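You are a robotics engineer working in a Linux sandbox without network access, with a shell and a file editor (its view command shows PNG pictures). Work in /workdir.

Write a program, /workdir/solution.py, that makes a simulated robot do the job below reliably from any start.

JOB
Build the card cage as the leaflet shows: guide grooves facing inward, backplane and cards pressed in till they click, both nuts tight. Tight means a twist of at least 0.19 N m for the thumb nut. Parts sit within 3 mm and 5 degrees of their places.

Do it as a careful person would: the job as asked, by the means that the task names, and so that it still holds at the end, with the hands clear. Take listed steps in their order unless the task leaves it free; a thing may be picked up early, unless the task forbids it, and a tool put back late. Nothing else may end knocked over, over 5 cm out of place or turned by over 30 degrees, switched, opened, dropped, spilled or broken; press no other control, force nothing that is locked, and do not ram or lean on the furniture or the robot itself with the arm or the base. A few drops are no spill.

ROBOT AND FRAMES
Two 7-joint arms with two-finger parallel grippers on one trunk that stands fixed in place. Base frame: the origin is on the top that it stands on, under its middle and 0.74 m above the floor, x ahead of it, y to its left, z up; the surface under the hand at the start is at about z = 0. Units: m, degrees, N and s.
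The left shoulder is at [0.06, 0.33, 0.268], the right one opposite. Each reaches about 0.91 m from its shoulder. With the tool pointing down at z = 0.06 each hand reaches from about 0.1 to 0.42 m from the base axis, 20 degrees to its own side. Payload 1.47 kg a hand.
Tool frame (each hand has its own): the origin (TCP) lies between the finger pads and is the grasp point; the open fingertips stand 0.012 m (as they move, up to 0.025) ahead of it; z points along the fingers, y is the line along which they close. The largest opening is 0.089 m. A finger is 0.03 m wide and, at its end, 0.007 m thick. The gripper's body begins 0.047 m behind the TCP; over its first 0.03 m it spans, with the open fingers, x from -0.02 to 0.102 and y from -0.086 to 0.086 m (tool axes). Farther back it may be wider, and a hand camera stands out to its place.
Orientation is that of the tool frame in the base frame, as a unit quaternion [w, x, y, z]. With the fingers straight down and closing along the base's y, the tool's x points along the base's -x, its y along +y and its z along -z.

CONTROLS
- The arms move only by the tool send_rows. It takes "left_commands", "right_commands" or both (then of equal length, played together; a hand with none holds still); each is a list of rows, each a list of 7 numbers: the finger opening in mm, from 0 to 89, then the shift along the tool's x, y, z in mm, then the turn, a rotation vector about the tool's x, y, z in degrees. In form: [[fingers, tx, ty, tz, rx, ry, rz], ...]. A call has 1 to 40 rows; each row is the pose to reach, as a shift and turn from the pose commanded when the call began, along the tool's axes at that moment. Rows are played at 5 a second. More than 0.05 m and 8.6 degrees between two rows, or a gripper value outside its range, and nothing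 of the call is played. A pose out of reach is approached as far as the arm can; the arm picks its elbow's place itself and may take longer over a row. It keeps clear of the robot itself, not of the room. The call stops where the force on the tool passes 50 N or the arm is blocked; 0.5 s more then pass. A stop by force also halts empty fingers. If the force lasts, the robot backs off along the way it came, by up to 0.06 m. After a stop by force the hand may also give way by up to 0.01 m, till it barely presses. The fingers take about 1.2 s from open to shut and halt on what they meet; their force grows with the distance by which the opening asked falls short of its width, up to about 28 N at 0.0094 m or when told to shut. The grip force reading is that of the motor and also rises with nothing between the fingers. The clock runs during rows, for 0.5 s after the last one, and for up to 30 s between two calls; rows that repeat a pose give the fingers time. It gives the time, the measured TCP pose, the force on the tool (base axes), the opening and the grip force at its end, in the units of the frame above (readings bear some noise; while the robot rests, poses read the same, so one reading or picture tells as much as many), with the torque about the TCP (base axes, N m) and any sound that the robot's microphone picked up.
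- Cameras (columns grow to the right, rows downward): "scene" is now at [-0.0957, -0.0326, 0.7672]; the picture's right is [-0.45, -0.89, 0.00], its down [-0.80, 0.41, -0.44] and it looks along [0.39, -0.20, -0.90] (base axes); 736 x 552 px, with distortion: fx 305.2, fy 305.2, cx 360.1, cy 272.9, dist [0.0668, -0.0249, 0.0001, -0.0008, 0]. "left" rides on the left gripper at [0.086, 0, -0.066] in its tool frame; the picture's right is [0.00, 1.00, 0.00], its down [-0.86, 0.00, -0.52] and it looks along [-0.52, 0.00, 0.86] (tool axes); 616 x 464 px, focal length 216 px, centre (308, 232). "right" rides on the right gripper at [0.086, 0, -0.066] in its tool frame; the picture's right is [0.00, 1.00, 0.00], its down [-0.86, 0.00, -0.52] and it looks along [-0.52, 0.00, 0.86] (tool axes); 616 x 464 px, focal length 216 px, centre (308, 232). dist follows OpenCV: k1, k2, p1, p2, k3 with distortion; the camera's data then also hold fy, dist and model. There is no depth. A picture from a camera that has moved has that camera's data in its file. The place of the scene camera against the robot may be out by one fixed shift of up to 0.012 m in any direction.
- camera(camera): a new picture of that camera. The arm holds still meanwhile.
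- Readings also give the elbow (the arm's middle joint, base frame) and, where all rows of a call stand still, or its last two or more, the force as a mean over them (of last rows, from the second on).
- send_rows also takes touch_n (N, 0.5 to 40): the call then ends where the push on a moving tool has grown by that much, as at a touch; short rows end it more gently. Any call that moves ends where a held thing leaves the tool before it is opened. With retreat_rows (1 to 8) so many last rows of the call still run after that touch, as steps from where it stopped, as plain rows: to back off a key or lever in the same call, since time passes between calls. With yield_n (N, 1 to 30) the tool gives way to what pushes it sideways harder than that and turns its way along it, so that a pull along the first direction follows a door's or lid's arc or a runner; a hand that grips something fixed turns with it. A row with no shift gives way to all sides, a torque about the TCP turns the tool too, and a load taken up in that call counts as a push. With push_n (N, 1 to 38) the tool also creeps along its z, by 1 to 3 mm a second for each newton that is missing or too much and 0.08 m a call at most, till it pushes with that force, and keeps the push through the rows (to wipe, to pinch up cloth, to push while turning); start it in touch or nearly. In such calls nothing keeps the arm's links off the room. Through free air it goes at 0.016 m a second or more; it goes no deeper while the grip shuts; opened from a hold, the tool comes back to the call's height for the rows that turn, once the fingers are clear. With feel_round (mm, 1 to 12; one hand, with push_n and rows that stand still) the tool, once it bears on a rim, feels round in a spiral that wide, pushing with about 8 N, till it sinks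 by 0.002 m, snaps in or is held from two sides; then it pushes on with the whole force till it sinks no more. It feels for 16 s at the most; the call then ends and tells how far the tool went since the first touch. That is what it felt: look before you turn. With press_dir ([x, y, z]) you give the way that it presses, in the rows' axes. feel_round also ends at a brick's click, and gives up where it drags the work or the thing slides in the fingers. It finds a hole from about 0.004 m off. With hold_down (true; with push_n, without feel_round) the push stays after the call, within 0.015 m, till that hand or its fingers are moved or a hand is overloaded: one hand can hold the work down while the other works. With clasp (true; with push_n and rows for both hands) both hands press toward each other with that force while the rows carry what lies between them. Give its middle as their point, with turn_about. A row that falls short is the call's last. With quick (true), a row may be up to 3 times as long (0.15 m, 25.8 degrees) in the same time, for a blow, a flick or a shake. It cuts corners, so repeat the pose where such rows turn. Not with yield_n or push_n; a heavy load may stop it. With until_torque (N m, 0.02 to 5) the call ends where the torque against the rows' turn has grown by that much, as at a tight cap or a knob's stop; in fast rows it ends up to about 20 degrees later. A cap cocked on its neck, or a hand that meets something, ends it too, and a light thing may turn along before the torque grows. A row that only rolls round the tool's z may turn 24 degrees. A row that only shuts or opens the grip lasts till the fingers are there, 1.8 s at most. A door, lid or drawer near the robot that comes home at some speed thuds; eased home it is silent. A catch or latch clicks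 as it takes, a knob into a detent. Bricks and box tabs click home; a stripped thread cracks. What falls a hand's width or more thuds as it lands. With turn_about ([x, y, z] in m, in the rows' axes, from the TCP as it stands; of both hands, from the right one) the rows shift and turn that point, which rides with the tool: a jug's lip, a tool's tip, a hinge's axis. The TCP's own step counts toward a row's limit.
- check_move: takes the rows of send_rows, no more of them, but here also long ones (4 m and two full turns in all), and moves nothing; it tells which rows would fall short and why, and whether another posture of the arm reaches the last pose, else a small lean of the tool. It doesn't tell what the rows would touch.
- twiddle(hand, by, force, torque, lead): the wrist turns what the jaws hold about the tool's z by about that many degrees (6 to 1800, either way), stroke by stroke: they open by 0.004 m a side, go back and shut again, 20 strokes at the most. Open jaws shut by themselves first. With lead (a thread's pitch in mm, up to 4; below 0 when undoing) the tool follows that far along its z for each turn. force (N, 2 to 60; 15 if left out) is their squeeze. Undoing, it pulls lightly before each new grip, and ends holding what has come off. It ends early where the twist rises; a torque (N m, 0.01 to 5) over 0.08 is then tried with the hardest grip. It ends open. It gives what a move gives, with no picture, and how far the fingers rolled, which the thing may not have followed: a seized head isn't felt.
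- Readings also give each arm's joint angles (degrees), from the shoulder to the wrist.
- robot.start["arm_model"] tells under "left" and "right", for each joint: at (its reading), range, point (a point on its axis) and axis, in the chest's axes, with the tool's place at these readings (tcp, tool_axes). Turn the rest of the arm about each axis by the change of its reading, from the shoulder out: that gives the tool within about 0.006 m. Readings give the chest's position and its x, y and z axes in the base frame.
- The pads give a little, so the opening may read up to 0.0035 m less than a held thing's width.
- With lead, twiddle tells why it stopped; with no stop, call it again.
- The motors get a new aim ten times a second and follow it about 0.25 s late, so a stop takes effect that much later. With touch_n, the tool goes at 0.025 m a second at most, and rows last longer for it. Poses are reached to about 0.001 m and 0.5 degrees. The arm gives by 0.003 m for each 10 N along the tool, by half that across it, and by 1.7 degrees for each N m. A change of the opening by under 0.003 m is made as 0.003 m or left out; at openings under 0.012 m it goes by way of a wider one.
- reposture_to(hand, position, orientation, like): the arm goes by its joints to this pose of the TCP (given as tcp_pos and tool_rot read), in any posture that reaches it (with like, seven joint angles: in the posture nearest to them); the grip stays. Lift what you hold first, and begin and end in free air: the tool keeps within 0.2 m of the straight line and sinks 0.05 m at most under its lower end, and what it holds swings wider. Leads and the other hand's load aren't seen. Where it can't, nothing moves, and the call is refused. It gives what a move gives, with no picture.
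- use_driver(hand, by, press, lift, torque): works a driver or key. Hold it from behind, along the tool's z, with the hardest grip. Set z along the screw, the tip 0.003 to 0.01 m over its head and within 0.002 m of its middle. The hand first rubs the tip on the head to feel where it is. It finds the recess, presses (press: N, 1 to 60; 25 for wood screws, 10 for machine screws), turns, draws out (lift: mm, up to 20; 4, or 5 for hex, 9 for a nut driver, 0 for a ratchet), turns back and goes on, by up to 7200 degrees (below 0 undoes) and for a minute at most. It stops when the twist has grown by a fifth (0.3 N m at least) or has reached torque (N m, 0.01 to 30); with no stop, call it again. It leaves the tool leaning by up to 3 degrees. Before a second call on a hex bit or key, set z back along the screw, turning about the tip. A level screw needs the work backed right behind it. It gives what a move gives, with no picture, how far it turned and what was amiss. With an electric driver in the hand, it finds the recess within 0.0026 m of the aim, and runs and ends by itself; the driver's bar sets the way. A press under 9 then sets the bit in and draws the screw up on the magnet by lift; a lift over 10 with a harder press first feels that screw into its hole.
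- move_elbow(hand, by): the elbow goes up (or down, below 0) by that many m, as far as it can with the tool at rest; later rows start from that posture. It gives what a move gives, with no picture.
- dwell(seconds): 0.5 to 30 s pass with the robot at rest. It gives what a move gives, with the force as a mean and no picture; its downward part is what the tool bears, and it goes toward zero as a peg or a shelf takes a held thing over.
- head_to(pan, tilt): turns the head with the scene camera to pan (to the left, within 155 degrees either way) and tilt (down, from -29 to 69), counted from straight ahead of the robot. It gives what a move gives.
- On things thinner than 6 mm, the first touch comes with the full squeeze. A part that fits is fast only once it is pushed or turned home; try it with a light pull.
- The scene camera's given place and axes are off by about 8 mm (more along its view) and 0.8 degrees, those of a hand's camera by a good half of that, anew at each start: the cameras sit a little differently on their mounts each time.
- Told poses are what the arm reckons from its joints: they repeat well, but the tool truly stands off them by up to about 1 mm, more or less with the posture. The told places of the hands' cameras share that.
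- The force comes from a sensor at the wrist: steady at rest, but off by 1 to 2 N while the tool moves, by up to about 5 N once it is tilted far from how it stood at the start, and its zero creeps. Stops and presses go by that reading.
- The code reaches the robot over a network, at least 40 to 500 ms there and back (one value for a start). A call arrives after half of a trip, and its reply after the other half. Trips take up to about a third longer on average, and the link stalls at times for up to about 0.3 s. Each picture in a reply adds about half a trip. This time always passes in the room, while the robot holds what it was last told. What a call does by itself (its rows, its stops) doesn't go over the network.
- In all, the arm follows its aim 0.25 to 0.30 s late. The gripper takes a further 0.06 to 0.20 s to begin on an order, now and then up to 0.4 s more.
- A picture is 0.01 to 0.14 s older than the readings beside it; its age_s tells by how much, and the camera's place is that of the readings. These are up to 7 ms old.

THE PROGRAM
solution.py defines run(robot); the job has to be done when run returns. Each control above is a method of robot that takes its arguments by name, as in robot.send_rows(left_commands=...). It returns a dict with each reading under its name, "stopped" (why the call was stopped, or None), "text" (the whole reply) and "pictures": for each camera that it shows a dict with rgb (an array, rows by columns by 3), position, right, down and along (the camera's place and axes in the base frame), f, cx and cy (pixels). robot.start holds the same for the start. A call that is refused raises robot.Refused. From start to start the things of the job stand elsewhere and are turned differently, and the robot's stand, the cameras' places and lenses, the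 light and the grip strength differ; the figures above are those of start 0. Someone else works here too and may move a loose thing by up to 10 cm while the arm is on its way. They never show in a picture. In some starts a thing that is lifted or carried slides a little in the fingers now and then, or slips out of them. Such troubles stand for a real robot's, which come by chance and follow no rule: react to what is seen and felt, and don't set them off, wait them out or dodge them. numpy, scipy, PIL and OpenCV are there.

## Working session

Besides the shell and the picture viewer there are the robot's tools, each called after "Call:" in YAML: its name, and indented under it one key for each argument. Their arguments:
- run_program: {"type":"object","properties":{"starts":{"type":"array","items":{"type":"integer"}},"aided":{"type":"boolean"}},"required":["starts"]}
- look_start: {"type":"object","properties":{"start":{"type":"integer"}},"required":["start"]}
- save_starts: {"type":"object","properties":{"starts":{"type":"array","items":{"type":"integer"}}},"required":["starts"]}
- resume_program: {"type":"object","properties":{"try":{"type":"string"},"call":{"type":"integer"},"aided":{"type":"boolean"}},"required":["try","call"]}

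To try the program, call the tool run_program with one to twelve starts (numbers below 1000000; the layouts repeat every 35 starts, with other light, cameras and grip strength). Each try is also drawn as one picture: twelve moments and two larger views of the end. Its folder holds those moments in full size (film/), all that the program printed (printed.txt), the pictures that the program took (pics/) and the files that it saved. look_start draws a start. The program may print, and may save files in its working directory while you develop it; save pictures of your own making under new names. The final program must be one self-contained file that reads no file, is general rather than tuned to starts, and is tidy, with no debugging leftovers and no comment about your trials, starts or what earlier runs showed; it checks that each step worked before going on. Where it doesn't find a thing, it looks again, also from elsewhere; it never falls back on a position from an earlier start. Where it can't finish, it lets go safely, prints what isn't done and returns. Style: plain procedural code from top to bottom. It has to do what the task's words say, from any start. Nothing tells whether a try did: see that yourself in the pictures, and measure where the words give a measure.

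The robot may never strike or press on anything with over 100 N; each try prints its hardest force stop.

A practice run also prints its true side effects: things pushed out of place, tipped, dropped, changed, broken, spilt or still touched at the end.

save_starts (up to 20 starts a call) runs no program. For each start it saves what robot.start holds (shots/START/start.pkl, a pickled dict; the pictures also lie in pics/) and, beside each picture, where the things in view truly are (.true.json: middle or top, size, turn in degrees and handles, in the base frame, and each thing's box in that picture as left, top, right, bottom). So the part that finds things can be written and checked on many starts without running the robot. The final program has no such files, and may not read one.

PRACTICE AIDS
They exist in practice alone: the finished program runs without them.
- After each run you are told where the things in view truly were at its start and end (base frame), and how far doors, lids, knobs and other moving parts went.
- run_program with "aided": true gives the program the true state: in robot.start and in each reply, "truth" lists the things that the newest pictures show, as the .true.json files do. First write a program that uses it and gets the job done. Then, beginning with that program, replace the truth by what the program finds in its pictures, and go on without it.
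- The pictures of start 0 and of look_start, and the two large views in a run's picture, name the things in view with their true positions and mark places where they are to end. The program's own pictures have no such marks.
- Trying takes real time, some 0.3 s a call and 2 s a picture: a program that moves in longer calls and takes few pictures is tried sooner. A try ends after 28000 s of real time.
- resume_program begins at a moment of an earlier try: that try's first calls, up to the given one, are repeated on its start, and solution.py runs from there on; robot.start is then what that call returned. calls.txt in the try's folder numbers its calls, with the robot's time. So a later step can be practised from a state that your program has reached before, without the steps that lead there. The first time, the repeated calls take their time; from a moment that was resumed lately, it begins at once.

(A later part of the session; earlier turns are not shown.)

```bash
cd /workdir && ls && wc -l src/*.py && cat src/a_geom.py src/b_shape.py
```

```text
__pycache__
dev
mk.sh
pics
runs
shots
solution.py
src
src_v0
start0
tools_common.py
   57 src/a_geom.py
  178 src/b_shape.py
   78 src/c_arm.py
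  194 src/d_see.py
  100 src/e_find.py
   47 src/f_world.py
  131 src/g_plan.py
  785 total
import cv2
import numpy as np
from scipy.spatial.transform import Rotation

HANDS = ('left', 'right')


# ---------------------------------------------------------------- frames (mm, degrees, 4 x 4 poses)

def pose(x=0.0, y=0.0, z=0.0, rx=0.0, ry=0.0, rz=0.0):
    """The pose with this shift and this rotation vector."""
    T = np.eye(4)
    T[:3, :3] = cv2.Rodrigues(np.radians([rx, ry, rz], dtype=float))[0]
    T[:3, 3] = x, y, z
    return T


def twist(T):
    """Shift and rotation vector of a pose: the inverse of pose()."""
    return np.r_[T[:3, 3], np.degrees(Rotation.from_matrix(T[:3, :3]).as_rotvec())]


def inv(T):
    U = np.eye(4)
    U[:3, :3] = T[:3, :3].T
    U[:3, 3] = -T[:3, :3].T @ T[:3, 3]
    return U


def carry(T, points):
    return np.asarray(points, float) @ T[:3, :3].T + T[:3, 3]


def moved(T, shift):
    """The pose shifted along the base axes."""
    U = T.copy()
    U[:3, 3] += shift
    return U


def wrap(angle):
    return (angle + 180.0) % 360.0 - 180.0


def yaw_of(T):
    return np.degrees(np.arctan2(T[1, 0] - T[0, 1], T[0, 0] + T[1, 1]))


def unit(v):
    return v / (np.linalg.norm(v, axis=-1, keepdims=True) + 1e-12)


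def downward(x, y, z, heading, lean=0.0):
    """Tool pointing down, its camera looking toward the heading; lean swings the fingers toward it."""
    return pose(x, y, z, rz=heading) @ pose(ry=180.0 - lean)




# ---------------------------------------------------------------- shapes
# A shape has edges, which are fitted to pictures; boxes, which hide edges and must not be run into; and spots
# of colour, by which it is found. An edge is (start, end, normal of its face, shade, radius): shade +1 or -1
# tells that its face is the brighter or the darker side; with a radius it is a flank of a rod about that line.

def polygon(corners, shade=0):
    corners = np.array(corners, float)
    normal = unit(np.cross(corners, np.roll(corners, -1, 0)).sum(0))
    return [(a, b, normal, shade, 0.0) for a, b in zip(corners, np.roll(corners, -1, 0))]


def patch(axis, side, level, u0, u1, v0, v1, shade=0):
    """A rectangle square to an axis and facing to one side of it."""
    corners = [np.roll([level, u, v], axis) for u, v in ((u0, v0), (u1, v0), (u1, v1), (u0, v1))]
    return polygon(corners[::side], shade)


def lid(x, y, z, width, depth, shade=0):
    return patch(2, 1, z, x - width / 2, x + width / 2, y - depth / 2, y + depth / 2, shade)


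def disc(x, y, z, radius, shade=0):
    angles = np.linspace(0, 2 * np.pi, 17)[:-1]
    return polygon([(x + 1.02 * radius * np.cos(a), y + 1.02 * radius * np.sin(a), z) for a in angles], shade)


def rod(x, y, z0, z1, radius, shade=0):
    return [(np.array([x, y, z0]), np.array([x, y, z1]), np.zeros(3), shade * s, radius * s) for s in (1, -1)]


def box(x, y, z0, z1, width, depth):
    return np.array([[x - width / 2, y - depth / 2, z0], [x + width / 2, y + depth / 2, z1]])


def outline(block, shade=0):
    """The edges of a box, each to be used only where it stands against the background."""
    edges = []
    for axis in range(3):
        u, v = (axis + 1) % 3, (axis + 2) % 3
        for side, level in ((-1, block[0, axis]), (1, block[1, axis])):
            edges += [edge[:4] + (np.nan,) for edge in patch(axis, side, level, *block[:, u], *block[:, v], shade)]
    return edges


def spots(colour, z, xs, ys):
    return colour, z, np.array([(x, y) for x in xs for y in ys], float)


def surround(width, depth):
    """Spots of bare mat round a footprint."""
    xs, ys = np.linspace(-width / 2, width / 2, 9), np.linspace(-depth / 2, depth / 2, 5)
    return 'mat', 3, np.array([(x, y) for x in xs for y in ys if x in xs[[0, -1]] or y in ys[[0, -1]]])


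def shape(edges, boxes, colours=(), step=2.5):
    rows = []
    for a, b, normal, shade, radius in edges:
        count = max(1, int(np.linalg.norm(b - a) / step + 0.37))
        rows += [np.r_[a + (b - a) * (k + 0.5) / count, unit(b - a), normal, shade, radius] for k in range(count)]
    return {'edges': np.array(rows).reshape(-1, 11), 'boxes': np.array(boxes, float), 'colours': colours}


# ---------------------------------------------------------------- the things of the kit
# Each has its origin under its middle. The front of the cage, with the colour marks, is toward -y.

COLOURS = ('red', 'green', 'blue', 'yellow')
SLOTS = (-60, -20, 20, 60)
RACK_SLOTS = (-66, -22, 22, 66)
CONNECTORS = ((-16, 38), (-6, 34), (9, 36), (19, 30))
STUDS = ((-104, 30), (104, 30))


def cage_shape():
    floor = box(0, 0, 0, 6.4, 230, 135.2)
    edges, boxes = [edge for edge in lid(0, 0, 6.4, 224, 135.2) if edge[0][1] == edge[1][1]], [floor]
    for x, y in ((0, 0), (84, 20), (-84, 20), (40, 28), (40, -28), (-40, 28), (-40, -28)):
        edges += disc(x, y, 14, 4, 1)
    for x in SLOTS:
        for y in (-52, 52):
            edges += lid(x, y, 27, 20, 18, 1) + lid(x, y, 25.2, 15, 13, -1)
            boxes.append(box(x, y, 6.4, 24.7, 20, 18))
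    for x, y in STUDS:
        side = np.sign(x)
        wall, post = box(113.5 * side, 0, 0, 83, 3, 135.2), box(x, y, 6.4, 100.5, 14, 14)
        edges += outline(wall) + lid(x, y, 100.5, 14, 14) + rod(x, y, 105, 125, 3, 1) + disc(x, y, 128, 2.4, 1)
        for vent in range(-50, 11, 10):
            edges += patch(0, -side, 112 * side, vent - 2, vent + 2, 28, 68, -1)
            edges += patch(0, side, 115 * side, vent - 2, vent + 2, 28, 68, -1)
        boxes += [wall, post, box(x, y, 100.5, 127, 4, 4)]
    return shape(edges, boxes, [spots('steel', 3, range(-70, 71, 20), (-16, 16)), spots('black', 26, SLOTS, (-52, 52)),
                                spots('steel', 26, (-40, 0, 40), (-50, 50)), surround(270, 190)])


def board_shape():
    plate = box(0, 0, 0, 1.6, 184, 78)
    edges, boxes = outline(plate, -1) + disc(84, -20, 1.6, 3.2) + disc(-84, -20, 1.6, 3.2), [plate]
    for x, (y, length) in zip(SLOTS, CONNECTORS):
        boxes.append(box(x, y, 1.6, 14.6, 12, length))
        edges += outline(boxes[-1], 1) + lid(x, y, 13.1, 2.4, length - 5.4, -1) + lid(x + 12, -34, 1.6, 7.3, 7.3, 1)
    light = np.array([(x + dx, y + dy) for x, (y, _) in zip(SLOTS, CONNECTORS) for dx in (-3, 3) for dy in (-10, 0, 10)])
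    return shape(edges, boxes, [spots('black', 3, (-84, -40, 0, 40, 84), (-22, 0, 22)), ('white', 13, light),
                                surround(210, 104)])


def holder_shape():
    plate = box(0, 0, 0, 4, 190, 80)
    boxes = [plate] + [box(x, y, 4, 15.5, 20, 18) for x in SLOTS for y in (-26, 26)]
    return shape(outline(plate, -1) + disc(89, 0, 4.5, 2.8, 1) + disc(-89, 0, 4.5, 2.8, 1), boxes,
                 [spots('black', 3, range(-80, 81, 20), (-30, 0, 30)), spots('white', 88, SLOTS, (-26, 26)),
                  surround(220, 110)])


def guide_shape():
    body = box(0, 0, 0, 88, 14, 12)
    return shape(outline(body, 1), [body], step=2.0)


def rack_shape():
    plate = box(0, 0, 0, 4, 203, 117)
    boxes = [plate] + [box(x, 0, 4, 28, 9, 107) for x in RACK_SLOTS]
    return shape(outline(plate, -1) + disc(96, 0, 4.5, 2.8, 1) + disc(-96, 0, 4.5, 2.8, 1), boxes,
                 [spots('vivid', 99, RACK_SLOTS, (-10, 0, 10)), spots('vivid', 88, RACK_SLOTS, (-40,)),
                  spots('steel', 88, RACK_SLOTS, (34, 42)), surround(240, 150)])


def card_shape():
    boxes = [box(0, 0, 9, 78.5, 1.6, 100), box(0, 0, 78.5, 81.4, 19.5, 107), box(0, 0, 81.4, 97, 12.4, 33.5)]
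    return shape(outline(boxes[0]) + outline(boxes[1]) + outline(boxes[2]) + lid(0, -40, 81.4, 14, 16), boxes, step=2.0)


def bar_shape():
    body = box(0, 0, 0, 12, 16, 228)
    return shape(outline(body, -1) + disc(0, 104, 12, 3.7) + disc(0, -104, 12, 3.7), [body],
                 [spots('black', 13, (0,), range(-90, 91, 10)), spots('mat', 3, (-26, 26), range(-100, 101, 20)),
                  spots('black', 13, (-4, 0, 4), (-110, -96, 96, 110)), spots('mat', 13, (-8, 0, 8), (-128, 128))])


def nut_shape():
    return shape(disc(0, 0, 14, 12.5) + disc(0, 0, 14, 3.25, -1) + rod(0, 0, 1, 13, 12.5), [box(0, 0, 0, 13.8, 17, 17)],
                 [spots('yellow', 13, (-5, 5), (-5, 5)), surround(50, 50)], step=1.5)


def easel_shape():
    """The foot of the leaflet, from the middle of its front edge."""
    foot = box(0, 94, 0, 5, 420, 188)
    ends = [spots(colour, 3, [side * x], (6, 12)) for side in (1, -1) for colour, x in (('white', 200), ('mat', 226))]
    return shape(outline(foot), [foot],
                 [spots('white', 3, range(-190, 191, 20), (12,)), spots('mat', 3, range(-190, 191, 20), (-14,))] + ends)


def sheet_shape():
    sheet = box(0, 150, -3, 0, 420, 300)
    return shape(outline(sheet), [sheet], step=5.0)


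def round_boxes(z0, z1, radius):
    return [box(0, 0, z0, z1, a * radius, b * radius) for a, b in ((2, 0.7), (1.55, 1.55), (0.7, 2))]


def fingers_shape(gap):
    """The finger pads, in the tool frame."""
    tip = fingertip(gap)
    pads = [box(0, side * (gap / 2 + 3.5), tip - 35, tip, 30, 7) for side in (1, -1)]
    edges = [(a, b, *rest) for pad in pads for a, b, *rest in outline(pad, -1)
             if min(a[2], b[2]) == tip or (a[2] != b[2] and a[0] < 0)]
    return shape(edges, pads, step=1.0)


def gripper_boxes(gap):
    """Camera, body, upper links, and for each finger its pad, knuckle and lower link, in the tool frame."""
    tip, half = fingertip(gap), gap / 2
    boxes = [box(70, 0, -100, -47, 64, 44), box(0, 0, -150, -47, 76, 104), box(0, 0, -77, -40, 36, 104 + 0.76 * gap)]
    for side in (1, -1):
        boxes += [box(0, side * (half + 3.5), tip - 37, tip, 30, 7), box(0, side * (half + 10), tip - 55, tip - 30, 32, 20),
                  box(0, side * (half + 19), tip - 72, tip - 50, 32, 30)]
    return np.array(boxes)
```

```bash
cd /workdir && cat src/c_arm.py src/d_see.py
```

```text
# ---------------------------------------------------------------- the arms

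SHOULDER = {'left': np.array([60.0, 330.0, 268.0]), 'right': np.array([60.0, -330.0, 268.0])}
MIRROR = {'left': np.array([-1, 1, -1, 1, -1, 1, -1]), 'right': np.ones(7)}
UPPER_ARM, FOREARM, WRIST = np.array([52.5, 0, 293]), np.array([-77.5, 0, 342.5]), np.array([-76, 0, 246.8])
JOINT_RANGE = np.array([[-150, -100, -100, 36, -85, -60, -160], [150, 115, 100, 178.5, 85, 150, 160]])


def turns(axis, angles):
    """Rotation matrices about the y (1) or z (2) axis; the angles are in radians."""
    R = np.zeros(np.shape(angles) + (3, 3))
    u, v = (axis + 1) % 3, (axis + 2) % 3
    R[..., axis, axis] = 1
    R[..., u, u] = R[..., v, v] = np.cos(angles)
    R[..., v, u] = np.sin(angles)
    R[..., u, v] = -np.sin(angles)
    return R


def tool_at(hand, joints):
    q = np.radians(joints * MIRROR[hand])
    upper = turns(2, q[0]) @ turns(1, q[1]) @ turns(2, q[2])
    fore = upper @ turns(1, q[3])
    wrist = fore @ turns(2, q[4]) @ turns(1, q[5])
    T = np.eye(4)
    T[:3, :3] = wrist @ turns(2, q[6] + np.pi)
    T[:3, 3] = SHOULDER[hand] + upper @ UPPER_ARM + fore @ FOREARM + wrist @ WRIST
    return T


def postures(hand, T, rolls):
    """The joint angles that give the pose for each angle of the last joint, and how awkward each is."""
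    wrist = T[:3, :3] @ turns(2, -np.radians(rolls) - np.pi)
    span = T[:3, 3] - wrist @ WRIST - SHOULDER[hand]
    a, b = np.linalg.norm(UPPER_ARM), np.linalg.norm(FOREARM)
    with np.errstate(invalid='ignore', divide='ignore'):
        q4 = np.arccos(((span ** 2).sum(1) - a * a - b * b) / (2 * a * b))
        q4 += np.arcsin(UPPER_ARM[0] / a) - np.arcsin(FOREARM[0] / b)
        bent = turns(1, -q4) @ UPPER_ARM + FOREARM
        seen = np.einsum('nij,ni->nj', wrist, span)
        q5 = np.arcsin(-seen[:, 1] / bent[:, 0])
    q6 = np.arctan2(bent[:, 0] * np.cos(q5), bent[:, 2]) - np.arctan2(seen[:, 0], seen[:, 2])
    upper = wrist @ turns(1, -q6) @ turns(2, -q5) @ turns(1, -q4)
    side = np.where(upper[:, 2, 0] > 0, -1, 1)
    q1 = np.arctan2(side * upper[:, 1, 2], side * upper[:, 0, 2])
    q2 = side * np.arccos(np.clip(upper[:, 2, 2], -1, 1))
    q3 = np.arctan2(side * upper[:, 2, 1], -side * upper[:, 2, 0])
    q = np.c_[wrap(np.degrees(np.c_[q1, q2, q3, q4, q5, q6])), rolls]
    fine = ((q >= JOINT_RANGE[0]) & (q <= JOINT_RANGE[1])).all(1)
    return q * MIRROR[hand], np.where(fine, abs(q[:, 2]) + 0.5 * abs(q[:, 4]), np.inf)


def posture(hand, T):
    """The elbow-up posture that holds the tool at the pose, or None."""
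    rolls = np.arange(JOINT_RANGE[0, 6], JOINT_RANGE[1, 6] + 1, 2.0)
    q, awkward = postures(hand, T, rolls)
    if np.isfinite(awkward.min()):
        q, awkward = postures(hand, T, rolls[awkward.argmin()] + np.linspace(-2, 2, 81))
    return q[awkward.argmin()] if awkward.min() < 70 else None


def bearing(hand, T):
    """Distance and direction of a pose from the arm's own column."""
    x, y = T[:2, 3] - SHOULDER[hand][:2]
    return np.hypot(x, y), np.degrees(np.arctan2(y, x))


def upright(hand, distance, direction, height, roll=0.0):
    """Tool down at that distance and direction from the column; with no roll the camera looks at the column."""
    x, y = SHOULDER[hand][:2] + distance * np.array([np.cos(np.radians(direction)), np.sin(np.radians(direction))])
    return downward(x, y, height, direction + 180 + roll)


def fingertip(gap):
    """How far the fingertips stand ahead of the tool's origin."""
    return np.sqrt(55.0 ** 2 - (gap / 2 - 8.95) ** 2) - 30.04


# ---------------------------------------------------------------- what is known of the room
# Each thing has a shape and a pose; the pose counts from what it rides on: the bench (None), a thing or a hand.

state = {}
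things = {}


def put(name, T, base=None):
    """Notes that the thing is at this pose of the base frame and from now on rides on the base."""
    things[name].update(base=base, pose=inv(where(base)) @ T)


def where(name):
    if name is None:
        return np.eye(4)
    if name in HANDS:
        return state['tool'][name]
    return where(things[name]['base']) @ things[name]['pose']


def family(name):
    """The thing and all that rides on it."""
    return [name] + [member for other in things if things[other]['base'] == name for member in family(other)]


def blocks(T, boxes):
    """Boxes given in a frame, as the poses of their middles and their half sizes."""
    frames = np.repeat(T[None], len(boxes), 0)
    frames[:, :3, 3] = carry(T, boxes.mean(1))
    return frames, (boxes[:, 1] - boxes[:, 0]) / 2


def joined(parts):
    parts = list(parts) + [(np.zeros((0, 4, 4)), np.zeros((0, 3)))]
    return np.concatenate([part[0] for part in parts]), np.concatenate([part[1] for part in parts])


def solids(names):
    return joined(blocks(where(name), things[name]['shape']['boxes']) for name in names)


def overlap(ours, theirs, margin):
    """Whether any of our blocks comes nearer than the margin to any of theirs (by separating axes)."""
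    (A, a), (B, b) = ours, theirs
    span = B[None, :, :3, 3] - A[:, None, :3, 3]
    extent = np.einsum('nij,nj->ni', abs(A[:, :3, :3]), a)[:, None] + np.einsum('nij,nj->ni', abs(B[:, :3, :3]), b)
    i, j = np.nonzero((abs(span) < extent + margin).all(2))
    U, V = A[i, :3, :3].transpose(0, 2, 1), B[j, :3, :3].transpose(0, 2, 1)
    axes = np.concatenate([U, V, unit(np.cross(U[:, :, None], V[:, None] + 1e-6)).reshape(-1, 9, 3)], 1)
    gaps = abs(np.einsum('nki,ni->nk', axes, span[i, j]))
    for W, half in ((U, a[i]), (V, b[j])):
        gaps -= np.einsum('nkm,nm->nk', abs(np.einsum('nki,nmi->nkm', axes, W)), half)
    return bool((gaps.max(1) < margin).any())


# ---------------------------------------------------------------- pictures

MOUNT = pose(86.45, 0, -66.1, ry=-31.147) @ pose(rz=90)


def slopes_of(rgb):
    smooth = cv2.GaussianBlur(rgb.astype(np.float32), (0, 0), 0.6)
    return [cv2.Scharr(smooth, -1, dx, 1 - dx, scale=1 / 32) for dx in (1, 0)]


def make_view(hand, picture, gap):
    camera = np.eye(4)
    camera[:3, :3] = Rotation.from_matrix(np.array([picture[k] for k in ('right', 'down', 'along')]).T).as_matrix()
    camera[:3, 3] = np.array(picture['position']) * 1000
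    return {'hand': hand, 'camera': camera, 'tool': camera @ inv(MOUNT), 'gap': gap, 'rgb': picture['rgb'],
            'slopes': slopes_of(picture['rgb']), 'f': picture['f'], 'centre': np.array([picture['cx'], picture['cy']]) - 0.5}


def eye(view):
    """The camera's true pose: the told one, corrected for how it sits on its mount."""
    return view['camera'] @ state['mount'][view['hand']]


def project(view, X):
    return X[..., :2] / np.maximum(X[..., 2:], 1.0) * view['f'] + view['centre']


def in_picture(view, pixels, margin):
    return (pixels > margin).all(-1) & (pixels < np.array(view['rgb'].shape[1::-1]) - 1 - margin).all(-1)


def hidden(origin, points, frames, halves):
    """Which sight lines from the origin to the points pass through one of the blocks."""
    start = np.einsum('bi,bij->bj', origin - frames[:, :3, 3], frames[:, :3, :3]).astype(np.float32)
    near, far = 0.0, 1.0
    for k in range(3):
        ray = ((points - origin) @ frames[:, :3, k].T).astype(np.float32) + 1e-6
        a, b = (-halves[:, k] - start[:, k]).astype(np.float32) / ray, (halves[:, k] - start[:, k]).astype(np.float32) / ray
        near, far = np.maximum(near, np.minimum(a, b)), np.minimum(far, np.maximum(a, b))
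    return (near < far).any(1)


def visible_edges(name, view):
    """The edge samples of a thing and its riders that the view should show, in the thing's frame."""
    members, T, origin = family(name), where(name), eye(view)[:3, 3]
    rows = []
    for member in members:
        U, edges = where(member), things[member]['shape']['edges']
        rows.append(np.c_[carry(U, edges[:, :3]), edges[:, 3:6] @ U[:3, :3].T, edges[:, 6:9] @ U[:3, :3].T, edges[:, 9:]])
    point, along, normal, shade, radius = np.split(np.concatenate(rows), [3, 6, 9, 10], axis=1)
    sight = unit(origin - point)
    point = point + np.nan_to_num(radius) * unit(np.cross(along, sight))
    seen = ((normal * sight).sum(1) > 0.1) | ~normal.any(1)
    seen &= ~np.isnan(radius[:, 0]) | ((np.cross(along, normal) * sight).sum(1) < 0.1)
    seen &= (abs((along * sight).sum(1)) < 0.97) & in_picture(view, project(view, carry(inv(eye(view)), point)), 4)
    seen = np.flatnonzero(seen & ((point - origin) @ eye(view)[:3, 2] > 25))
    own, others = solids(members), solids(other for other in things if other not in members)
    screens = [(own[0], own[1] - 0.2)]
    if name != 'fingers':
        screens += [(others[0], others[1] + 1.0), blocks(view['tool'], gripper_boxes(view['gap'])[1:])]
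    seen = seen[~hidden(origin, point[seen] + 1.5 * sight[seen], *joined(screens))]
    return carry(inv(T), point[seen]), along[seen] @ T[:3, :3], shade[seen, 0]


def trace(view, T, samples, reach):
    """Looks across each sample for edges in the picture.

    Returns their weights and offsets (pixels), and how the offsets change with the thing's and the camera's pose.
    """
    point, along, shade = samples
    U = inv(eye(view)) @ T
    X = carry(U, point)
    pixel = project(view, X)
    tangent = unit(project(view, X + along @ U[:3, :3].T) - pixel)
    across = np.c_[tangent[:, 1], -tangent[:, 0]]
    steps = np.arange(-2 * reach - 1, 2 * reach + 2) / 2
    at = (pixel[:, None] + steps[:, None] * across[:, None]).astype(np.float32)
    gx, gy = (cv2.remap(slope, at, None, cv2.INTER_CUBIC) for slope in view['slopes'])
    rise = gx * across[:, None, :1] + gy * across[:, None, 1:]
    strength = np.sqrt((rise ** 2).mean(2))
    a, b, c = strength[:, :-2], strength[:, 1:-1], strength[:, 2:]
    square = ((rise ** 2).sum(2) > 0.8 * (gx ** 2 + gy ** 2).sum(2)) & (rise.sum(2) * shade[:, None] >= 0)
    weight = np.where((b >= a) & (b > c) & (b > 2) & square[:, 1:-1], b / (b + 5), 0)
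    offset = steps[1:-1] + 0.25 * (a - c) / np.minimum(a - 2 * b + c, -1e-3)
    g = np.c_[across * view['f'], -(across * (pixel - view['centre'])).sum(1)] / X[:, 2:]
    h = g @ U[:3, :3]
    return weight, offset, np.c_[h, np.radians(np.cross(point, h))], -np.c_[g, np.radians(np.cross(X, g))]


def fit(pairs, spreads, mount_spread=(0,) * 6, search=True):
    """Moves things, and the camera on its mount, till their edges lie on those in the pictures.

    pairs lists (thing, view); spreads gives for each thing how unsure its six freedoms are, in its own axes.
    Returns the share of the edge samples that were matched.
    """
    names, hand = list(spreads), pairs[0][1]['hand']
    spread = np.r_[np.ravel([spreads[name] for name in names]), mount_spread] + 1e-4
    total, chance = np.zeros(len(spread)), np.random.default_rng(0)
    for stage, width in enumerate((1.0, 0.35) * search + (0, 0, 0, 0)):
        if stage in (0, 2):
            samples = [visible_edges(name, view) for name, view in pairs]
        weights, offsets, slopes, reach = [], [], [], 24 if width else 4
        for (name, view), some in zip(pairs, samples):
            if len(some[0]):
                weight, offset, by_thing, by_mount = trace(view, where(name), some, reach)
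                slope = np.zeros((len(weight), len(spread)))
                slope[:, 6 * names.index(name):][:, :6], slope[:, -6:] = by_thing, by_mount
                weights.append(weight), offsets.append(offset), slopes.append(slope)
        if sum(map(len, weights)) < 12:
            return 0.0
        weight, offset, slope = np.concatenate(weights), np.concatenate(offsets), np.concatenate(slopes)
        if width:
            step = best_shift(weight, slope, spread * width, chance)
        else:
            scale = (1.5, 1.0, 0.7, 0.6)[stage - 2 * search]
            weight = weight / (1 + (offset / scale) ** 2) ** 2
            nearest = np.arange(len(weight)), weight.argmax(1)
            weight, offset = weight[nearest], offset[nearest]
            normal = slope.T @ (slope * weight[:, None]) + np.diag(spread ** -2)
            step = np.linalg.solve(normal, slope.T @ (weight * offset) - total / spread ** 2)
        total += step
        for k, name in enumerate(names):
            things[name]['pose'] = things[name]['pose'] @ pose(*step[6 * k:6 * k + 6])
        state['mount'][hand] = state['mount'][hand] @ pose(*step[-6:])
    return float(np.mean((weight > 0) & (abs(offset - slope @ step) < 0.9)))


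def best_shift(weight, slope, spread, chance):
    """Of many random changes of pose, the one that lays most samples on edges."""
    some = chance.permutation(len(weight))[:600]
    weight, slope = weight[some], slope[some]
    shifts = chance.normal(size=(3000, len(spread))) * spread * chance.uniform(0.3, 1.3, (3000, 1))
    blur = 1.2 + 0.3 * np.sqrt((slope ** 2 @ spread ** 2).mean())
    cells = np.arange(weight.shape[1])
    merit = np.minimum(weight @ np.exp(-0.5 * ((cells[:, None] - cells) / blur) ** 2), 0.8)
    cell = np.clip(np.rint(2 * shifts @ slope.T).astype(int) + len(cells) // 2, 0, len(cells) - 1)
    return shifts[merit[np.arange(len(some)), cell].sum(1).argmax()]
```

```bash
cd /workdir && cat src/e_find.py src/f_world.py src/g_plan.py
```

```text
# ---------------------------------------------------------------- finding things by their colours
# Ranges of brightness, warmth and greenness, as logarithms against the colour of the mat.

PAINT = {'mat': ((-0.6, -0.14, -0.08), (0.35, 0.15, 0.08)), 'black': ((-4, -0.1, -0.2), (-0.55, 0.8, 0.12)),
         'steel': ((-0.7, 0.18, -0.1), (0.7, 0.52, 0.06)), 'white': ((-0.1, 0.3, -0.1), (1.2, 0.8, 0.1)),
         'red': ((-1.0, 0.9, -1.5), (0.5, 4, -0.2)), 'green': ((-0.9, -0.3, 0.25), (0.4, 0.6, 1.5)),
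         'blue': ((-0.8, -2.5, -0.4), (0.5, -0.25, 0.1)), 'yellow': ((-0.7, 0.85, 0.08), (0.7, 4, 1.2))}
CELL = 4.0
CORNERS = np.array([(x, y, z) for x in (-1, 1) for y in (-1, 1) for z in (-1, 1)], float)


def painted(view, colour):
    """Where the picture has that colour, as ones and zeros."""
    if 'tones' not in view:
        rgb = cv2.GaussianBlur(view['rgb'].astype(np.float32), (0, 0), 0.7) + 6
        upper = rgb[:260:4, ::4].reshape(-1, 3)
        blueness = upper[:, 2] / upper[:, 0]
        low, high = np.percentile(blueness, [78, 95])
        r, g, b = cv2.split(np.log(rgb / np.median(upper[(blueness >= low) & (blueness <= high)], 0)))
        view['tones'] = cv2.merge([(r + g + b) / 3, r - b, g - (r + b) / 2])
    ranges = [PAINT[c] for c in (COLOURS if colour == 'vivid' else [colour])]
    return np.max([cv2.inRange(view['tones'], np.array(low), np.array(high)) for low, high in ranges], 0) / np.float32(255)


def outlook(view, screens):
    """How well each pixel shows the bench: best straight down, not at all behind the gripper or the screens."""
    E = eye(view)
    rows, columns = np.indices(view['rgb'].shape[:2], np.float32)
    x, y = (columns - view['centre'][0]) / view['f'], (rows - view['centre'][1]) / view['f']
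    steep = -(E[2, 0] * x + E[2, 1] * y + E[2, 2]) / np.sqrt(1 + x * x + y * y)
    weight = (np.maximum(steep, 0) ** 2 * (400 / E[2, 3]) ** 2).astype(np.float32)
    for frame, half in zip(*joined([screens, blocks(view['tool'], gripper_boxes(view['gap'])[1:])])):
        X = carry(inv(E) @ frame, CORNERS * half)
        cuts = [a + (b - a) * (10 - a[2]) / (b[2] - a[2]) for a in X[X[:, 2] < 10] for b in X[X[:, 2] > 10]]
        if (X[:, 2] > 10).any():
            pixels = project(view, np.array([*X[X[:, 2] > 10], *cuts]))
            cv2.fillConvexPoly(weight, cv2.convexHull(np.rint(pixels).astype(np.int32)), 0)
    return weight


def colour_maps(views, wanted, corner, size, screens):
    """Plans of the bench, one for each (colour, height): the share of the views that show the colour there."""
    shown, seen = np.full((2, len(wanted), size[1], size[0]), 0.03, np.float32)
    shown *= 0.2
    for view in views:
        weight, U = outlook(view, screens), inv(eye(view))
        K = np.array([[view['f'], 0, view['centre'][0]], [0, view['f'], view['centre'][1]], [0, 0, 1]])
        for k, (colour, z) in enumerate(wanted):
            H = K @ U[:3] @ np.array([[CELL, 0, corner[0]], [0, CELL, corner[1]], [0, 0, z], [0, 0, 1]])
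            for plan, picture in ((shown[k], weight * painted(view, colour)), (seen[k], weight)):
                plan += cv2.warpPerspective(picture, H, tuple(size), flags=cv2.INTER_LINEAR | cv2.WARP_INVERSE_MAP)
    return shown / seen


def likely_places(name, views, middle, reach):
    """The free poses on the bench, within reach (x, y) of the middle, at which the thing's colours fit best."""
    groups = things[name]['shape']['colours']
    frames, halves = solids(other for other in things if other not in family(name))
    border = int(max(np.linalg.norm(points, axis=1).max() for _, _, points in groups) / CELL) + 2
    half = np.ceil(np.array(reach) / CELL).astype(int)
    corner = np.array(middle) - (half + border) * CELL
    maps = colour_maps(views, [group[:2] for group in groups], corner, 2 * (half + border) + 1, (frames, halves + 4))
    yaws = np.arange(0, things[name]['symmetry'], 5.0)
    score = np.ones((len(yaws), 2 * half[1] + 1, 2 * half[0] + 1), np.float32)
    for plan, (_, _, points) in zip(maps, groups):
        for layer, yaw in zip(score, yaws):
            cells = np.rint(points @ pose(rz=yaw)[:2, :2].T / CELL).astype(int) + border
            layer *= sum(plan[j:j + layer.shape[0], i:i + layer.shape[1]] for i, j in cells) / len(cells)
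    places = []
    for _ in range(8):
        k, j, i = np.unravel_index(score.argmax(), score.shape)
        match, T = score[k, j, i] ** (1 / len(groups)), pose(*corner + CELL * (np.array([i, j]) + border), rz=yaws[k])
        if match > 0.55 and not overlap(blocks(T, things[name]['shape']['boxes'][:1]), (frames, halves), -4):
            places.append((match, T))
        score[abs(wrap(yaws - yaws[k])) < 30, max(j - 7, 0):j + 8, max(i - 7, 0):i + 8] = 0
    return [place for place in places[:5] if place[0] > 0.85 * places[0][0]]


def clearest(name, views, count):
    """The views that show most of the thing, all from one hand."""
    def worth(view):
        return len(visible_edges(name, view)[0]) / np.linalg.norm(where(name)[:3, 3] - view['camera'][:3, 3]) ** 2
    views = sorted(views, key=worth, reverse=True)
    return [view for view in views if view['hand'] == views[0]['hand']][:count]


def find(name, views, middle=(300, 0), reach=(560, 920), least=0.5):
    """Searches the views for the thing and leaves it at the best place; tells whether it is really there."""
    before, results = things[name]['pose'], [(0.0, 0.0, None)]
    for colour_match, T in likely_places(name, views, middle, reach):
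        put(name, T)
        pairs = [(name, view) for view in clearest(name, views, 3)]
        fit(pairs, {name: (6, 6, 0, 0, 0, 2.5)})
        results.append((colour_match, fit(pairs, {name: (2, 2, 1.5, 0.3, 0.3, 1)}), where(name)))
        _log('   cand', name, twist(where(name))[[0, 1, 5]], round(colour_match, 2), round(results[-1][1], 2))
    _, edge_match, T = max(results, key=lambda result: result[0] + result[1])
    things[name]['pose'] = T if edge_match > least else before
    return edge_match > least


GUIDES = [f'guide {k + 1}' for k in range(8)]
CARDS = [f'{colour} card' for colour in COLOURS]
NUTS = ['first nut', 'second nut']
NOWHERE = pose(z=-5000)


def list_things():
    def add(name, its_shape, T=NOWHERE, base=None, symmetry=360):
        things[name] = {'shape': its_shape, 'pose': T, 'base': base, 'symmetry': symmetry}

    things.clear()
    add('trunk', shape([], round_boxes(0, 62, 52) + [box(-22, 0, 60, 132, 216, 70), box(-55, 0, 132, 800, 150, 70)]), pose())
    for hand in HANDS:
        add(hand + ' column', shape([], round_boxes(0, 330, 66)), pose(*SHOULDER[hand][:2]))
    add('leaflet', easel_shape())
    add('sheet', sheet_shape(), pose(z=4, rx=60), 'leaflet')
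    add('rack', rack_shape())
    for name, x in zip(CARDS, RACK_SLOTS):
        add(name, card_shape(), pose(x, 0, 4), 'rack')
    add('holder', holder_shape(), symmetry=180)
    for k, name in enumerate(GUIDES):
        add(name, guide_shape(), pose(rz=180 * (k // 4)) @ pose(SLOTS[k % 4], 26, 4), 'holder')
    add('cage', cage_shape())
    add('backplane', board_shape())
    add('bar', bar_shape(), symmetry=180)
    for name in NUTS:
        add(name, nut_shape(), symmetry=1)


def calibrate(views, names):
    """Finds how a camera sits on its mount, from the fingers and from things that it saw from several sides.

    The fingers stand out dark when the brightest of all the pictures is taken at each pixel.
    """
    fingers = {**views[0], 'slopes': slopes_of(np.max([view['rgb'] for view in views], 0))}
    things['fingers'] = {'shape': fingers_shape(fingers['gap']), 'pose': fingers['tool'], 'base': None}
    spreads = {'fingers': (0,) * 6, **{name: (3, 3, 1, 0.2, 0.2, 1.5) for name in names}}
    pairs = [('fingers', fingers)] + [(name, view) for name in names for view in views]
    for name in names:
        fit([(name, view) for view in clearest(name, views, 3)], {name: (2, 2, 1.5, 0, 0, 0.7)})
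    for shift in (6, 3, 1):
        turn = 0.4 if names else 0
        match = fit(pairs, spreads, (shift, shift, shift, turn, turn, turn + 0.1), search=not names)
    del things['fingers']
    return match


# ---------------------------------------------------------------- choosing grips and ways
# Every part is gripped along its own x. For each kind: its width, the opening to come with, and the places
# for the fingertips (x, y, z) with what speaks against each.

GRIPS = {'backplane': (12.2, 28, [(-20, -6, 3.6, 0), (20, 9, 3.6, 2), (-60, -16, 3.6, 45), (60, 19, 3.6, 45)]),
         'guide': (14, 28, [(0, 0, 67, 0)]),
         'card': (12.6, 26, [(0, 0, 83.6, 0)]),
         'bar': (16, 32, [(0, 0, 3.5, 0)] + [(0, y, 3.5, abs(y)) for y in (-30, 30, -60, 60)]),
         'nut': (24.8, 42, [(0, 0, 3, 0)])}
LEANS = (0, -10, 10, -20, 20, -30, 30, -45, -55)
CRUISE = 150.0
BERTH = {'left column': 22, 'right column': 22, 'trunk': 4, 'leaflet': 10, 'sheet': 10}


def kind(name):
    return next(word for word in name.split() if word in GRIPS)


def load_of(hand):
    return next((name for name in things if things[name]['base'] == hand), None)


def obstacles(*ignored):
    """All that a hand must keep clear of."""
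    parts = [blocks(pose(), box(0, 0, -50, 0, 4000, 4000)[None])]
    for name in things:
        if name not in ignored:
            frames, halves = solids([name])
            parts.append((frames, halves + BERTH.get(name, 0)))
    return joined(parts)


def hand_blocks(gap, name=None, grip=None):
    """The gripper, with some room round all but its pads, and the part in that grip, in the tool frame."""
    frames, halves = blocks(pose(), gripper_boxes(gap))
    parts = [(frames, halves + np.array([5, 5, 3, 0, 2, 2, 0, 2, 2])[:, None])]
    return joined(parts + ([blocks(inv(grip), things[name]['shape']['boxes'])] if name else []))


def raised(T, hand_parts, floor=CRUISE):
    """The pose lifted till all of the hand and its load is above the floor."""
    frames = T @ hand_parts[0]
    lowest = (frames[:, 2, 3] - (abs(frames[:, 2, :3]) * hand_parts[1]).sum(1)).min()
    return moved(T, (0, 0, max(floor - lowest, 0)))


def strain(hand, T, gap, room, name=None, grip=None):
    """How hard it is for the arm to come straight down to the pose; infinite where it can't."""
    gripper, loaded = hand_blocks(gap), hand_blocks(gap, name, grip)
    top, worst = raised(T, loaded), 0.0
    for share in (0, 1, 0.25, 0.5, 0.75):
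        U = moved(T, share * (top[:3, 3] - T[:3, 3]))
        joints = posture(hand, U)
        if joints is None or overlap((U @ gripper[0], gripper[1]), room, 0.8 + 6 * (share == 1)):
            return np.inf
        distance = bearing(hand, U)[0]
        worst = max(worst, abs(joints[2]) / 3 + abs(joints[6]) / 30 + max(270 - distance, distance - 560, 0) / 10)
    return worst


def grips_of(name):
    """The tool poses in the part's frame by which it can be held, with what speaks against each."""
    width, _, places = GRIPS[kind(name)]
    for x, y, z, cost in places:
        for lean in LEANS:
            for heading in (90, -90):
                G = downward(x, y, 0, heading, lean) @ pose(np.clip(-0.3 * lean, -9, 9), 0, -fingertip(width))
                corners = carry(G, [(side * 15, 0, fingertip(width)) for side in (1, -1)])
                yield cost + abs(lean), moved(G, (0, 0, z - corners[:, 2].min()))


def alike(name, T):
    """The poses in which the part lies just as at T."""
    return [T @ pose(rz=turn) for turn in range(0, 360, max(things[name]['symmetry'], 30))]


def plan(name, goals, lift=0.0):
    """The easiest way to bring the part to one of the goals: (cost, hand, part's pose, grip, goal), or None.

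    lift is how far above the goal the hand lets go.
    """
    opening, room, best = GRIPS[kind(name)][1], obstacles(name), None
    for cost, grip in sorted(grips_of(name), key=lambda choice: choice[0]):
        if best and cost > best[0]:
            break
        for hand in HANDS:
            take, T = min(((strain(hand, T @ grip, opening, room, name, grip), T) for T in alike(name, where(name))),
                          key=lambda choice: choice[0])
            for goal in goals if take < np.inf else []:
                give = strain(hand, moved(goal @ grip, (0, 0, lift)), opening, room, name, grip)
                total = cost + take + give + 6 * (hand != state['working'])
                if total < (best[0] if best else np.inf):
                    best = total, hand, T, grip, goal
    return best


def plan_relay(name, goals, lift, is_bare):
    """A way to lay the part down on a bare spot of the mat from which it can go on to the goals, or None."""
    before, room, boxes = dict(things[name]), obstacles(name), things[name]['shape']['boxes']
    room = room[0][1:], room[1][1:]
    stops = [pose(x, y, 0, rz=turn) for x in range(130, 471, 40) for y in range(-280, 281, 40)
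             for turn in range(0, min(things[name]['symmetry'], 180), 45)]
    stops = [T for T in stops if not overlap(blocks(T, boxes), room, 30) and is_bare(T)]
    stops.sort(key=lambda T: max(bearing(hand, T)[0] for hand in HANDS) + np.linalg.norm(T[:2, 3] - (330, 0)))
    choices = []
    for T in stops[:24]:
        first = plan(name, alike(name, T) + [T @ pose(rz=180)])
        if first:
            put(name, first[4])
            second = plan(name, goals, lift)
            things[name].update(before)
            choices += [(first[0] + second[0], *first[1:])] if second else []
        if len(choices) == 3:
            break
    return min(choices, key=lambda choice: choice[0], default=None)


def seats(name):
    """The poses in the cage's frame at which a part may end."""
    if name == 'backplane':
        return [pose(z=14)]
    if name == 'bar':
        return [pose(0, 30, 103, rz=turn) for turn in (90, -90)]
    if name in CARDS:
        return [pose(SLOTS[CARDS.index(name)], 0, 21)]
    if name in NUTS:
        return alike(name, pose(*STUDS[NUTS.index(name)], 115))
    count = sum(things[guide]['base'] == 'cage' for guide in GUIDES if guide != name)
    return [pose(rz=180 * (count // 4)) @ pose(SLOTS[count % 4], 52, 9)]
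```

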